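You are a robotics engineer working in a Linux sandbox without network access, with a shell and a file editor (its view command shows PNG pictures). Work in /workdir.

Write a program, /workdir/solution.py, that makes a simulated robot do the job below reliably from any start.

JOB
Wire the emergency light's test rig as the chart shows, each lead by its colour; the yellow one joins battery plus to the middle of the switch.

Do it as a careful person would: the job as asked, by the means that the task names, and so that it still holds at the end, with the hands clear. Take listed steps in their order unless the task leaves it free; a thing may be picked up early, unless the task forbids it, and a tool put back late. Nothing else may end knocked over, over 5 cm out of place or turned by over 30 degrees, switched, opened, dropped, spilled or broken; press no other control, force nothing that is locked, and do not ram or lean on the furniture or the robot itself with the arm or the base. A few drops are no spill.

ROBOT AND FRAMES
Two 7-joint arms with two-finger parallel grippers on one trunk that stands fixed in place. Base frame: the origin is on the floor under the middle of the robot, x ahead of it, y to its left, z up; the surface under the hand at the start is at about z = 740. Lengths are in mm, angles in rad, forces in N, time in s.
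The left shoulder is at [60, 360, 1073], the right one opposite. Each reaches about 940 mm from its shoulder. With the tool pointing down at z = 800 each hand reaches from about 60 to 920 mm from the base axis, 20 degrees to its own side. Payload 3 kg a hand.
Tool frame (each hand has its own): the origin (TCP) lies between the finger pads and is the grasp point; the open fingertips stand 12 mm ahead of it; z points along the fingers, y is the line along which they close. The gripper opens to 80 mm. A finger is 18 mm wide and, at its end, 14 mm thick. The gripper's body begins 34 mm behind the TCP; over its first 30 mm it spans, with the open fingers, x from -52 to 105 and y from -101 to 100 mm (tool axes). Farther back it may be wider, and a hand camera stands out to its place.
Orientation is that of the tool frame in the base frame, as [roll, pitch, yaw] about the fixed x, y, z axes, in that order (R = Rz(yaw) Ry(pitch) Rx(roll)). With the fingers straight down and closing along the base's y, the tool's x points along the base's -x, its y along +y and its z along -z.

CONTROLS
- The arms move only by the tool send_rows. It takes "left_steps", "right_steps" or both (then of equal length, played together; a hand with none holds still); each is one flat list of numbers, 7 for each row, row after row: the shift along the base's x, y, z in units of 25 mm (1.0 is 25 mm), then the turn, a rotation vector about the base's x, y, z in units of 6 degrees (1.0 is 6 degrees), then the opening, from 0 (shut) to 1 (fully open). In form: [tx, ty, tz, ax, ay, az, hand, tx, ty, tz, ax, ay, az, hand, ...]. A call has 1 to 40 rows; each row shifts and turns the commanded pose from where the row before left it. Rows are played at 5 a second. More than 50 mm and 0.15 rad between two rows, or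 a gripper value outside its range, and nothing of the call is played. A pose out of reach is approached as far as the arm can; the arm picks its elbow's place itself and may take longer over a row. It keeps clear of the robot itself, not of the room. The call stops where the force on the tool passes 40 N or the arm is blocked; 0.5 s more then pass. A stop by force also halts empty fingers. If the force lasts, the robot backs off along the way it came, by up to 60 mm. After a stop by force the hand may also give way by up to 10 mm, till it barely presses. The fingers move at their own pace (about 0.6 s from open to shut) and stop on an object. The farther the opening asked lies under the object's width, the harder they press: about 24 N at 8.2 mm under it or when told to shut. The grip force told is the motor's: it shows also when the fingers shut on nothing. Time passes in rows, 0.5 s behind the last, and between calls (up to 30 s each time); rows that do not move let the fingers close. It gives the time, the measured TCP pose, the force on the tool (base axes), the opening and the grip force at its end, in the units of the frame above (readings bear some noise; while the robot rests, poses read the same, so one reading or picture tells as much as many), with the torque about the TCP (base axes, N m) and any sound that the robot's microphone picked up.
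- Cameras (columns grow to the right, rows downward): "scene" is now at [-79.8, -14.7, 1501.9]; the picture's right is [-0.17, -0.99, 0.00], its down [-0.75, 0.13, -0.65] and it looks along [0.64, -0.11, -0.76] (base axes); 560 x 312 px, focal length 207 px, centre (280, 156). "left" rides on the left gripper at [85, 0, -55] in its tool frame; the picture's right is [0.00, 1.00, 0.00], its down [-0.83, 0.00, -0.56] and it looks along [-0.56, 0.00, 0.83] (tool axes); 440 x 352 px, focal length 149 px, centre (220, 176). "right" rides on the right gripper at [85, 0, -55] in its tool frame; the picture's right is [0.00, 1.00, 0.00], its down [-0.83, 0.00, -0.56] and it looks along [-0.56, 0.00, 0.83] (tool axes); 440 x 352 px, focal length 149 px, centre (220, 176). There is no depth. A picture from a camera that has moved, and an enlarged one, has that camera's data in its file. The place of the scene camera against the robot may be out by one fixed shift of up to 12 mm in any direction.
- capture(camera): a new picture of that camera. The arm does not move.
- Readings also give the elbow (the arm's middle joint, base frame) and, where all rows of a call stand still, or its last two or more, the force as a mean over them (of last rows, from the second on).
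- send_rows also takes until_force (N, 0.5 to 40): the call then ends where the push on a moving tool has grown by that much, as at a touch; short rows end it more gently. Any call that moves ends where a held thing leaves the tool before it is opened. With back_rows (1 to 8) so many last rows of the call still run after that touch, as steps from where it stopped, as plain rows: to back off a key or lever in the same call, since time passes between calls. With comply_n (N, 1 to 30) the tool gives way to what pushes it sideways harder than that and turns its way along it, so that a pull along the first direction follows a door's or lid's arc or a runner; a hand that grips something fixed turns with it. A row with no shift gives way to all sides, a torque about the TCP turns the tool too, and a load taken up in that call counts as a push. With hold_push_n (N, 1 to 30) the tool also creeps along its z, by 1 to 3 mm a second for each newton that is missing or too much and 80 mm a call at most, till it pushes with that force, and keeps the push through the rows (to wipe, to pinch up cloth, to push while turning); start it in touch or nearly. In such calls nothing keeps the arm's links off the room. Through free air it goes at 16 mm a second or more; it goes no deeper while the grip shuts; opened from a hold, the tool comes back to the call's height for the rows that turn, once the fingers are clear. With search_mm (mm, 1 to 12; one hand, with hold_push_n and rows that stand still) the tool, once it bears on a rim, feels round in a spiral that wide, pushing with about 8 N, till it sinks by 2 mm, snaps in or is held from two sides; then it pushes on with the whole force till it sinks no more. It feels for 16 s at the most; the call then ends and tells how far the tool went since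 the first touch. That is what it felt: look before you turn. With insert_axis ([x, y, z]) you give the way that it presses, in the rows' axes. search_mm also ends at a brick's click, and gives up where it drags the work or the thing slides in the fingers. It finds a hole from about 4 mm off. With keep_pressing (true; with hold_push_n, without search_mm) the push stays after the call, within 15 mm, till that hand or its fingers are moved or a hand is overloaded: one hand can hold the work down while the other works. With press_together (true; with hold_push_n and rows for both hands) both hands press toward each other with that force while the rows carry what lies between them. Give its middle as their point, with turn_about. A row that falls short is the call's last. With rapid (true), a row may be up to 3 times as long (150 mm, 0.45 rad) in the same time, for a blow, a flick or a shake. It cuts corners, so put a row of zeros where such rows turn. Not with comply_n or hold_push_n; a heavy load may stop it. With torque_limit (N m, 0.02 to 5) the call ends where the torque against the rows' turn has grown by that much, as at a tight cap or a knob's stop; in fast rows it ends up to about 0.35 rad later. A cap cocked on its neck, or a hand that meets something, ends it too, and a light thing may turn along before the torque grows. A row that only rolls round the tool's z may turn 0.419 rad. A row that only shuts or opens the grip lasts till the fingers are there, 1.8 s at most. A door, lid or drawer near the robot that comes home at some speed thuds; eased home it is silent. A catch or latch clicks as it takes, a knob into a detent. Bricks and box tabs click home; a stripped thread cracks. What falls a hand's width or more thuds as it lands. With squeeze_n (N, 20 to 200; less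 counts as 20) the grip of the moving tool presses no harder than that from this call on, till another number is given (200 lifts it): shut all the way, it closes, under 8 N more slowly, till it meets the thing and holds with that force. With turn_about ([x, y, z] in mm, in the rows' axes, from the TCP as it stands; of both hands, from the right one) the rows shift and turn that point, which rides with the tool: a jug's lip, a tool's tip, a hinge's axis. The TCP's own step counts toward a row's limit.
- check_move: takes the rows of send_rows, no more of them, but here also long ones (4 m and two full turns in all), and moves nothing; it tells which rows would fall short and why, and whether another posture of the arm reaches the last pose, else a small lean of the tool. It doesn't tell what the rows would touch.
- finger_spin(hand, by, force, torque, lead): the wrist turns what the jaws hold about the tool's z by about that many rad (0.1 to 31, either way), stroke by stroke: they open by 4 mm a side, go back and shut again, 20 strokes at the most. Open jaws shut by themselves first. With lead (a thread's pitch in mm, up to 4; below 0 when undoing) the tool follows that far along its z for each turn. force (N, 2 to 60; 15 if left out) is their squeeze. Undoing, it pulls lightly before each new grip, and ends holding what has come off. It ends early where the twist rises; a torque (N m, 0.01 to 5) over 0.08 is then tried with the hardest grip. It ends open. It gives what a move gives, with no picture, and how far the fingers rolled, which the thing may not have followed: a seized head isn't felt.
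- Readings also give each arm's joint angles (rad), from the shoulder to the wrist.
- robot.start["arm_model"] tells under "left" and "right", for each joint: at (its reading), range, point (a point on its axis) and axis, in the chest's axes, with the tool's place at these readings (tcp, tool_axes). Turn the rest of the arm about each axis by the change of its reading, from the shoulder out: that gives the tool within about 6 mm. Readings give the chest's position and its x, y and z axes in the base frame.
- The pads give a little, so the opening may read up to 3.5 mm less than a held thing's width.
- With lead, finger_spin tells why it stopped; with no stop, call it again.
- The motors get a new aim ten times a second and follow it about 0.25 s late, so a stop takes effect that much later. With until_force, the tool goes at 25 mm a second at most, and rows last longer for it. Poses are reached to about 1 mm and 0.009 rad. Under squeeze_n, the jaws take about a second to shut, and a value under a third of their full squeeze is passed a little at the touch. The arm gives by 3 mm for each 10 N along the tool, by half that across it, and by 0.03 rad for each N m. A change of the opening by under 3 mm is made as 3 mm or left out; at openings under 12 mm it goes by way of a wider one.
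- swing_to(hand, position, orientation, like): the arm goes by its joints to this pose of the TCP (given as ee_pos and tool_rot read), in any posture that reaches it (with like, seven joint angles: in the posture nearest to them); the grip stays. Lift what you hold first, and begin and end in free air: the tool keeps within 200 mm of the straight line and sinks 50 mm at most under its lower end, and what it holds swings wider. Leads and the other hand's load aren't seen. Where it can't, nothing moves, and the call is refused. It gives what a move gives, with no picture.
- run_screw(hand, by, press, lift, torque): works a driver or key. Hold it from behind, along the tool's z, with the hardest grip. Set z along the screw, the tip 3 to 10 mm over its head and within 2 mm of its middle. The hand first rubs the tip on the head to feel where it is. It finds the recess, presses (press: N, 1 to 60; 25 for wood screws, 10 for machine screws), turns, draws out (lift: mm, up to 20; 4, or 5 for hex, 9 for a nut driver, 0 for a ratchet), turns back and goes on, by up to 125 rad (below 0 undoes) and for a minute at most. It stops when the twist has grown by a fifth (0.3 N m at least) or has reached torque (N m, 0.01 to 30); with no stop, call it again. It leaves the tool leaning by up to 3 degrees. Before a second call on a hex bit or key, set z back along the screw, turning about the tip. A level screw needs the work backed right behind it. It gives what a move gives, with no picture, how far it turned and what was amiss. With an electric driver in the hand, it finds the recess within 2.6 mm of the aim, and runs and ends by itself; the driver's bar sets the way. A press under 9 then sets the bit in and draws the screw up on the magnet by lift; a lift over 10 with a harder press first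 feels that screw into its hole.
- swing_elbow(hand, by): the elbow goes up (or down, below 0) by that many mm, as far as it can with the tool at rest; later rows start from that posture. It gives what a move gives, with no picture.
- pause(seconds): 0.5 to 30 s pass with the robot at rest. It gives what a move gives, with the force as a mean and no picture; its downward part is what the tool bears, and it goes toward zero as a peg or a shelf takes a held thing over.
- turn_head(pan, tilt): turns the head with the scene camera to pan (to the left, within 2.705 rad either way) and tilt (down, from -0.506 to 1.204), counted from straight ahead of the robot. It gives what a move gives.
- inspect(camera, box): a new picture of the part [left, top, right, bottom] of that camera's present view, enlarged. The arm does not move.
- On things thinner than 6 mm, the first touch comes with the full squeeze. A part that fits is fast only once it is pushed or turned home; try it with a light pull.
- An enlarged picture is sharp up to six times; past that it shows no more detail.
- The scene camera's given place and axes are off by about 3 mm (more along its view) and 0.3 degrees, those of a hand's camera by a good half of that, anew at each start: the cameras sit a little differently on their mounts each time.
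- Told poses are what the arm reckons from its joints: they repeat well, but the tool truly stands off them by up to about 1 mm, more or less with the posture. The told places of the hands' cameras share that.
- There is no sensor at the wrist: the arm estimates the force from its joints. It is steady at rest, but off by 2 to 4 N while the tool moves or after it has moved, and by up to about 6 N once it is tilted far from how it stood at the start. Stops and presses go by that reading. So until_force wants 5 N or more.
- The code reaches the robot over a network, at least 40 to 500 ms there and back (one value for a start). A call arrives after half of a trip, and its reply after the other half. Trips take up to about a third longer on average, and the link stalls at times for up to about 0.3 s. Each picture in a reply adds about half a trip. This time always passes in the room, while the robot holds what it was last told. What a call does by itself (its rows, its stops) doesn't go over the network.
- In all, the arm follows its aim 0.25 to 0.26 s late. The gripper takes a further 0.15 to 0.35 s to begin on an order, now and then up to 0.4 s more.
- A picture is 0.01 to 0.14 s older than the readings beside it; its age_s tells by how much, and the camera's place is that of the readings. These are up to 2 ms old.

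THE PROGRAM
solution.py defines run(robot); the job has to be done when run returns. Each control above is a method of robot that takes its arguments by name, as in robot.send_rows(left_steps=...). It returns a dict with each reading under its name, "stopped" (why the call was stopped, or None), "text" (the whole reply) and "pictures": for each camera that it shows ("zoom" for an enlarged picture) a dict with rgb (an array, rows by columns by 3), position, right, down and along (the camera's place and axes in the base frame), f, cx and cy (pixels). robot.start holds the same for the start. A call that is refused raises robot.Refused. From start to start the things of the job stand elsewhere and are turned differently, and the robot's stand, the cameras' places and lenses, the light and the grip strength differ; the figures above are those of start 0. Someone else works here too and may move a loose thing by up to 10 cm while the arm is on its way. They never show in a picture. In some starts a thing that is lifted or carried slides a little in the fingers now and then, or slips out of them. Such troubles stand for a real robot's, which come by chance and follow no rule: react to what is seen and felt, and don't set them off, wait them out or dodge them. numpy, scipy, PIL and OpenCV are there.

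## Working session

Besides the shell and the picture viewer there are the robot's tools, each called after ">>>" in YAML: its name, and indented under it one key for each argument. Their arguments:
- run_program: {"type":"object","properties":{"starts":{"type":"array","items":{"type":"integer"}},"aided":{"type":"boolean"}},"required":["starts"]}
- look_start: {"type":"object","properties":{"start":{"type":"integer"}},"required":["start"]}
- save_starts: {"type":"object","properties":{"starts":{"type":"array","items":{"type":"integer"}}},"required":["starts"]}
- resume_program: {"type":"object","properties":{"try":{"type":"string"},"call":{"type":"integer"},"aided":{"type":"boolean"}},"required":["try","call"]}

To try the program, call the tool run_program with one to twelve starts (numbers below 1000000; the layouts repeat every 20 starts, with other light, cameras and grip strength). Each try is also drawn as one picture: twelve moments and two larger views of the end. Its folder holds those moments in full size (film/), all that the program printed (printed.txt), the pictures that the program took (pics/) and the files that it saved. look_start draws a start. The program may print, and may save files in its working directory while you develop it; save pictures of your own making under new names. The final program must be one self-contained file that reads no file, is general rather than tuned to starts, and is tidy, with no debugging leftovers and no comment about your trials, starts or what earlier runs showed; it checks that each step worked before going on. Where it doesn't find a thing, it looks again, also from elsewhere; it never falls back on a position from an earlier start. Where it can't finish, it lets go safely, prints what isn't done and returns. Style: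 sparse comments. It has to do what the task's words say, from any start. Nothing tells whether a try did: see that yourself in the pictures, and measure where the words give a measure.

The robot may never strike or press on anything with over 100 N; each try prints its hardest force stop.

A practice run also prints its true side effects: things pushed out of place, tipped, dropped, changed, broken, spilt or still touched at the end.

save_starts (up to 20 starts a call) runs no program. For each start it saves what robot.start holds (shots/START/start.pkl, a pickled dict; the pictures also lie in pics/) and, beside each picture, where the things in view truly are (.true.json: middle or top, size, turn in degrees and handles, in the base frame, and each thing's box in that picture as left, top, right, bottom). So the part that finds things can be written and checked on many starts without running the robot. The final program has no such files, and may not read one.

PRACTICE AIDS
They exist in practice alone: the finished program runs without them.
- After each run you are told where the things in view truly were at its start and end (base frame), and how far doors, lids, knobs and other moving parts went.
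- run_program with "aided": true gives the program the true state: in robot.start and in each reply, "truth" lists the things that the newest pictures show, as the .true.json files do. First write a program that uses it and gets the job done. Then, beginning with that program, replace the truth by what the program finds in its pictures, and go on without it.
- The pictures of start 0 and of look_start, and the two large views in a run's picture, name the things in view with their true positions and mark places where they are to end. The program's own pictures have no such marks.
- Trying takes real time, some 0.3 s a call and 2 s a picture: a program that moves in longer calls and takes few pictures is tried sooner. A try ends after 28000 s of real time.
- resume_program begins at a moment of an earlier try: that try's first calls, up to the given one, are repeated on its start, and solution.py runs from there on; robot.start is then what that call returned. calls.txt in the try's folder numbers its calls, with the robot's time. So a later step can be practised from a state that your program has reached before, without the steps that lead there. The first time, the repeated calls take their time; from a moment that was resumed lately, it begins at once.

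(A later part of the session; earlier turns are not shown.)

>>> run_program:
  starts: [12,15,9,18]

```text
start 12: the program ran to its end; ended at 62 s after 43 calls; force stops 0; side effects: none; picture: runs/012_start12/film.png
truly, at the start (base frame, mm): white patch lead middle [390.0, 233.0, 742.0]; white plug middle [473.0, 304.0, 746.0], turned -63.0 degrees; white plug middle [495.0, 261.0, 746.0], turned -63.0 degrees; red patch lead middle [515.0, 122.0, 743.0]; red plug middle [574.0, 166.0, 746.0], turned -70.0 degrees; red plug middle [590.0, 121.0, 746.0], turned -70.0 degrees; black patch lead middle [457.0, 21.0, 745.0]; black plug middle [507.0, 83.0, 746.0], turned -55.0 degrees; black plug middle [534.0, 43.0, 746.0], turned -55.0 degrees; blue patch lead middle [455.0, -33.0, 744.0]; blue plug middle [524.0, -8.0, 747.0], turned -90.0 degrees; blue plug middle [527.0, -55.0, 746.0], turned -88.0 degrees; purple patch lead middle [393.0, -110.0, 743.0]; purple plug middle [465.0, -87.0, 746.0], turned -91.0 degrees; purple plug middle [464.0, -135.0, 746.0], turned -91.0 degrees; black patch lead middle [508.0, -213.0, 743.0]
truly, at the end (base frame, mm): white patch lead middle [390.0, 233.0, 742.0]; white plug middle [473.0, 304.0, 746.0], turned -63.0 degrees; white plug middle [495.0, 261.0, 746.0], turned -63.0 degrees; red patch lead middle [515.0, 122.0, 743.0]; red plug middle [574.0, 166.0, 746.0], turned -70.0 degrees; red plug middle [590.0, 121.0, 746.0], turned -70.0 degrees; black patch lead middle [416.0, -53.0, 744.0]; black plug middle [463.0, 12.0, 746.0], turned -48.0 degrees; black plug middle [468.0, -6.0, 746.0], turned -29.0 degrees; blue patch lead middle [516.0, 10.0, 757.0]; blue plug middle [444.0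, 97.0, 747.0], turned 31.0 degrees; blue plug middle [623.0, -14.0, 776.0], turned -90.0 degrees; purple patch lead middle [393.0, -110.0, 743.0]; purple plug middle [464.0, -86.0, 746.0], turned -91.0 degrees; purple plug middle [464.0, -135.0, 746.0], turned -91.0 degrees; black patch lead middle [508.0, -213.0, 743.0]

start 15: the program ran to its end; ended at 55 s after 43 calls; force stops 0; side effects: none; picture: runs/012_start15/film.png
truly, at the start (base frame, mm): white patch lead middle [390.0, 433.0, 742.0]; white plug middle [499.0, 432.0, 746.0], turned -104.0 degrees; white plug middle [488.0, 385.0, 746.0], turned -104.0 degrees; red patch lead middle [264.0, 220.0, 743.0]; red plug middle [318.0, 271.0, 746.0], turned -65.0 degrees; red plug middle [338.0, 228.0, 746.0], turned -65.0 degrees; black patch lead middle [408.0, 90.0, 743.0]; black plug middle [469.0, 142.0, 746.0], turned -67.0 degrees; black plug middle [487.0, 97.0, 746.0], turned -67.0 degrees; blue patch lead middle [348.0, 60.0, 744.0]; blue plug middle [419.0, 85.0, 746.0], turned -89.0 degrees; blue plug middle [419.0, 34.0, 746.0], turned -92.0 degrees; purple patch lead middle [277.0, -28.0, 743.0]; purple plug middle [341.0, 11.0, 746.0], turned -78.0 degrees; purple plug middle [352.0, -36.0, 746.0], turned -78.0 degrees; black patch lead middle [353.0, -145.0, 743.0]
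truly, at the end (base frame, mm): white patch lead middle [390.0, 433.0, 742.0]; white plug middle [499.0, 432.0, 746.0], turned -104.0 degrees; white plug middle [488.0, 385.0, 746.0], turned -104.0 degrees; red patch lead middle [264.0, 220.0, 743.0]; red plug middle [318.0, 271.0, 746.0], turned -65.0 degrees; red plug middle [338.0, 228.0, 746.0], turned -66.0 degrees; black patch lead middle [408.0, 90.0, 743.0]; black plug middle [469.0, 142.0, 746.0], turned -67.0 degrees; black plug middle [487.0, 97.0, 746.0], turned -67.0 degrees; blue patch lead middle [415.0, 105.0, 754.0]; blue plug middle [334.0, 184.0, 746.0], turned 40.0 degrees; blue plug middle [523.0, 86.0, 776.0], turned -91.0 degrees; purple patch lead middle [277.0, -28.0, 743.0]; purple plug middle [341.0, 11.0, 746.0], turned -78.0 degrees; purple plug middle [352.0, -36.0, 746.0], turned -78.0 degrees; black patch lead middle [353.0, -145.0, 743.0]

start 9: the program ran to its end; ended at 48 s after 43 calls; force stops 0; side effects: none; picture: runs/012_start9/film.png
truly, at the start (base frame, mm): white patch lead middle [569.0, 308.0, 743.0]; white plug middle [655.0, 375.0, 746.0], turned -65.0 degrees; white plug middle [676.0, 332.0, 746.0], turned -65.0 degrees; red patch lead middle [565.0, 265.0, 743.0]; red plug middle [637.0, 283.0, 746.0], turned -94.0 degrees; red plug middle [633.0, 235.0, 746.0], turned -94.0 degrees; black patch lead middle [537.0, 123.0, 743.0]; black plug middle [613.0, 148.0, 746.0], turned -90.0 degrees; black plug middle [613.0, 100.0, 746.0], turned -89.0 degrees; blue patch lead middle [517.0, 50.0, 743.0]; blue plug middle [592.0, 42.0, 746.0], turned -115.0 degrees; blue plug middle [571.0, -2.0, 746.0], turned -115.0 degrees; purple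 patch lead middle [551.0, -62.0, 743.0]; purple plug middle [625.0, -53.0, 746.0], turned -102.0 degrees; purple plug middle [615.0, -100.0, 746.0], turned -102.0 degrees; black patch lead middle [425.0, -130.0, 743.0]
truly, at the end (base frame, mm): white patch lead middle [568.0, 281.0, 742.0]; white plug middle [639.0, 359.0, 746.0], turned -56.0 degrees; white plug middle [666.0, 330.0, 746.0], turned -53.0 degrees; red patch lead middle [569.0, 209.0, 754.0]; red plug middle [501.0, 301.0, 746.0], turned 32.0 degrees; red plug middle [673.0, 178.0, 776.0], turned -90.0 degrees; black patch lead middle [537.0, 123.0, 743.0]; black plug middle [613.0, 148.0, 746.0], turned -90.0 degrees; black plug middle [613.0, 100.0, 746.0], turned -89.0 degrees; blue patch lead middle [517.0, 50.0, 743.0]; blue plug middle [592.0, 42.0, 746.0], turned -115.0 degrees; blue plug middle [571.0, -2.0, 746.0], turned -115.0 degrees; purple patch lead middle [551.0, -62.0, 743.0]; purple plug middle [625.0, -53.0, 746.0], turned -102.0 degrees; purple plug middle [615.0, -100.0, 746.0], turned -102.0 degrees; black patch lead middle [425.0, -130.0, 743.0]

start 18: the program ran to its end; ended at 60 s after 43 calls; force stops 0; side effects: none; picture: runs/012_start18/film.png
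truly, at the start (base frame, mm): white patch lead middle [376.0, 294.0, 742.0]; white plug middle [469.0, 349.0, 746.0], turned -72.0 degrees; white plug middle [484.0, 304.0, 746.0], turned -72.0 degrees; red patch lead middle [396.0, 265.0, 745.0]; red plug middle [470.0, 258.0, 746.0], turned -113.0 degrees; red plug middle [451.0, 215.0, 746.0], turned -113.0 degrees; black patch lead middle [446.0, 174.0, 743.0]; black plug middle [526.0, 181.0, 746.0], turned -103.0 degrees; black plug middle [515.0, 134.0, 746.0], turned -102.0 degrees; blue patch lead middle [390.0, 64.0, 743.0]; blue plug middle [465.0, 58.0, 746.0], turned -113.0 degrees; blue plug middle [446.0, 14.0, 746.0], turned -113.0 degrees; purple patch lead middle [393.0, -65.0, 743.0]; purple plug middle [465.0, -44.0, 746.0], turned -92.0 degrees; purple plug middle [462.0, -92.0, 746.0], turned -92.0 degrees; black patch lead middle [441.0, -217.0, 743.0]
truly, at the end (base frame, mm): white patch lead middle [375.0, 294.0, 742.0]; white plug middle [469.0, 349.0, 746.0], turned -72.0 degrees; white plug middle [484.0, 304.0, 746.0], turned -73.0 degrees; red patch lead middle [465.0, 207.0, 754.0]; red plug middle [401.0, 299.0, 746.0], turned 10.0 degrees; red plug middle [573.0, 178.0, 776.0], turned -90.0 degrees; black patch lead middle [446.0, 174.0, 743.0]; black plug middle [526.0, 181.0, 746.0], turned -103.0 degrees; black plug middle [515.0, 134.0, 746.0], turned -102.0 degrees; blue patch lead middle [390.0, 64.0, 743.0]; blue plug middle [465.0, 58.0, 746.0], turned -113.0 degrees; blue plug middle [446.0, 14.0, 746.0], turned -113.0 degrees; purple patch lead middle [393.0, -65.0, 743.0]; purple plug middle [465.0, -44.0, 746.0], turned -92.0 degrees; purple plug middle [462.0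, -92.0, 746.0], turned -92.0 degrees; black patch lead middle [441.0, -217.0, 743.0]
```

```bash
cd /workdir && cat > t13.py <<'EOF'
import cv2,numpy as np,glob,sys
rows=[]
for s in sys.argv[2:]:
    fs=sorted(glob.glob(f'runs/{sys.argv[1]}_start{s}/s0*.jpg'))
    ims=[cv2.imread(f) for f in fs]; ims=[i for i in ims if i.shape[1]==560]
    ims=[ims[k] for k in (0,1,2,3,4,6,8)]
    rows.append(np.hstack([i[:,140:420] for i in ims]))
cv2.imwrite('pics/m.png',np.vstack(rows))
EOF
python t13.py 012 12 15 9 18
```

```text
(no output)
```

View /workdir/pics/m.png

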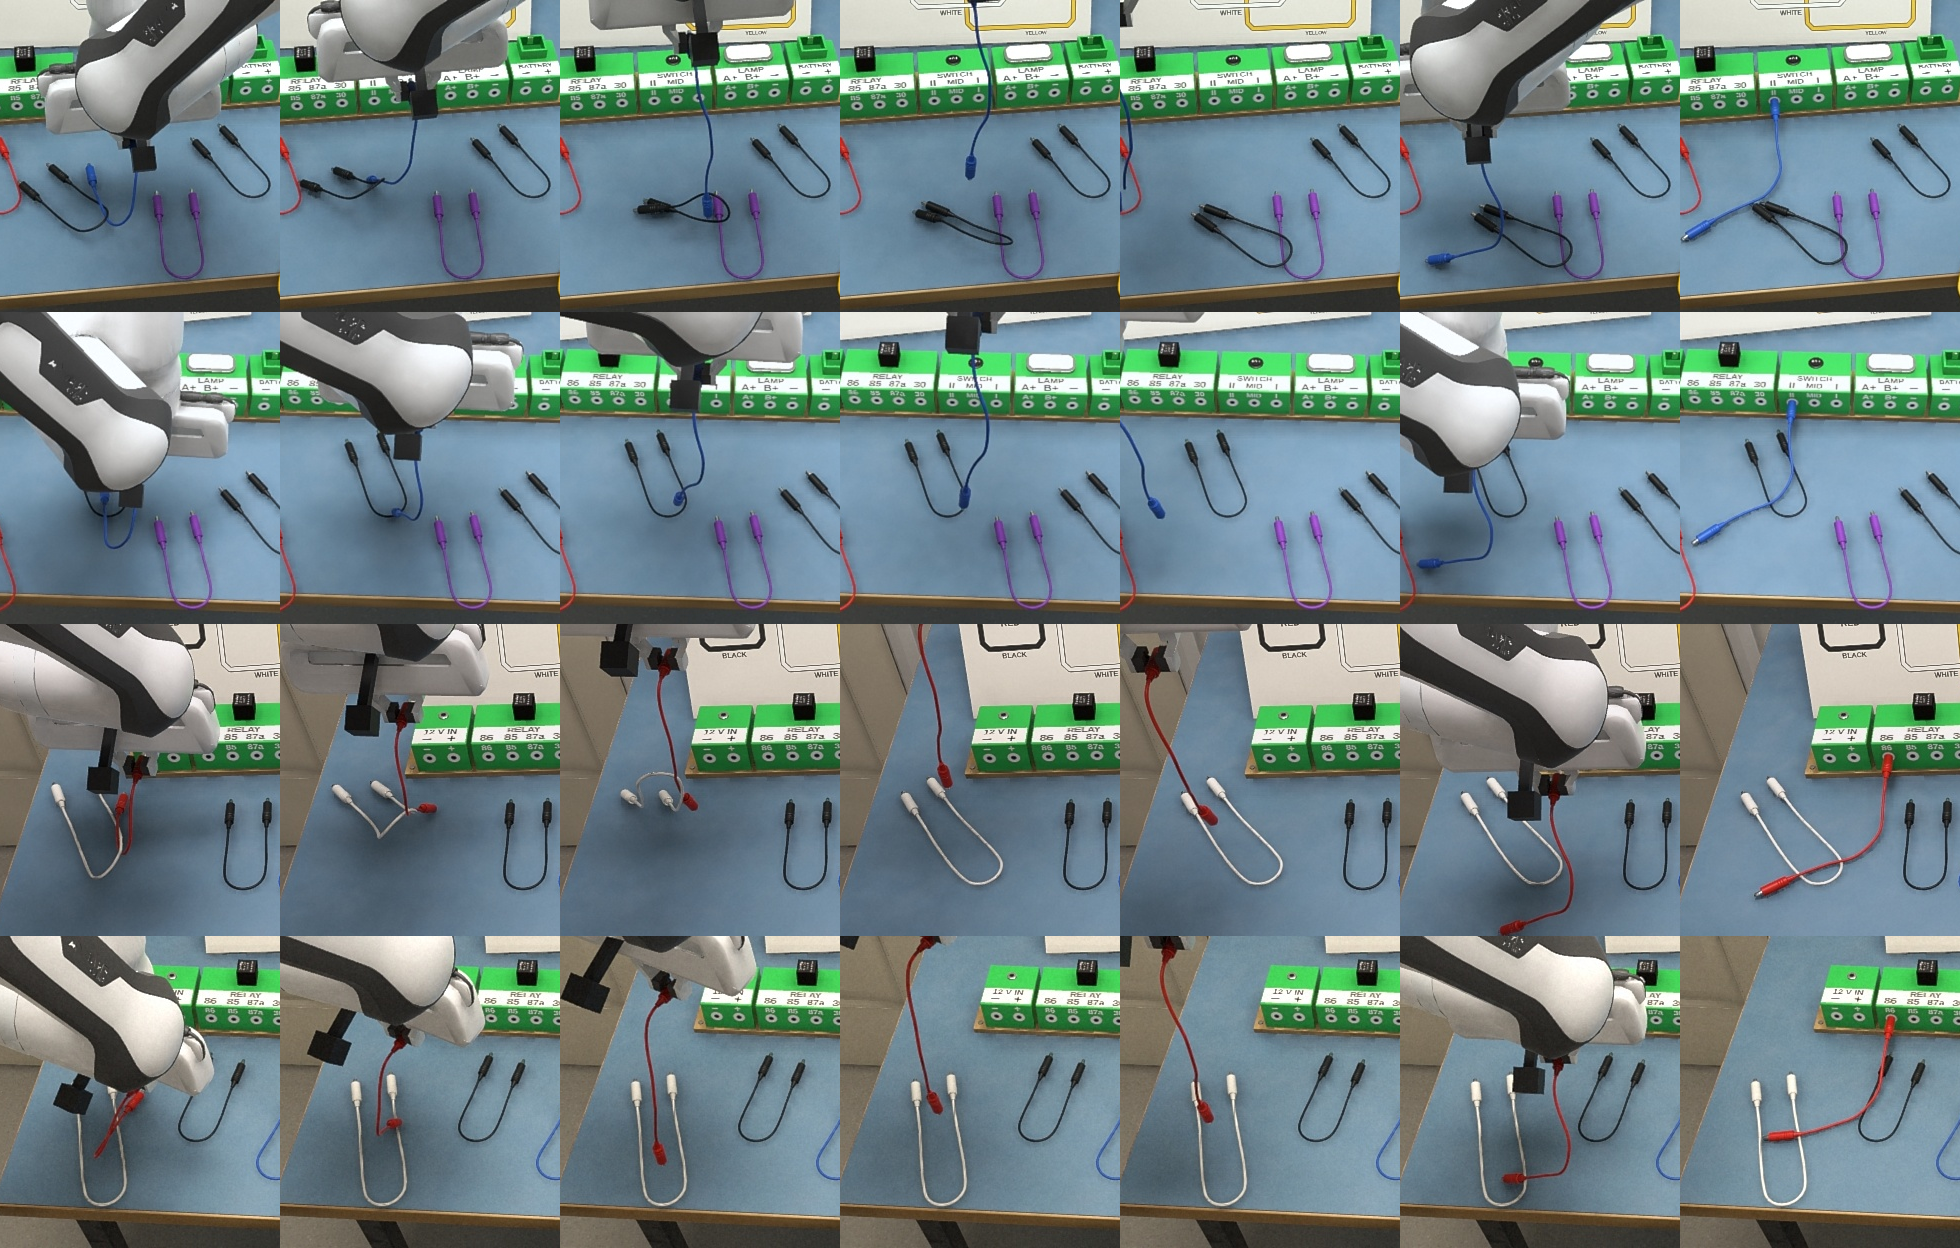

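```bash
cd /workdir && python seq.py 011_start25 4 0.9 250 400 && cp pics/m.png pics/a.png && python seq.py 011_start30 4 0.9 290 500 && cp pics/m.png pics/b.png && python seq.py 011_start31 4 0.9 300 500 && cp pics/m.png pics/c.png && python - <<'EOF'
import cv2,numpy as np,glob
ims=[cv2.imread(f'pics/{n}.png')[:252] for n in 'abc']
ends=[]
for s in (25,30,31):
    fs=sorted(glob.glob(f'runs/011_start{s}/s0*.jpg'))[-2:]
    ends+= [cv2.resize(cv2.imread(f)[:,:560],(450,252),interpolation=cv2.INTER_AREA) for f in fs]
ends+=[ends[0]*0]*2
cv2.imwrite('pics/m.png',np.vstack(ims+[np.hstack(ends[:4]),np.hstack(ends[4:])]))
EOF
```

```text
(no output)
```

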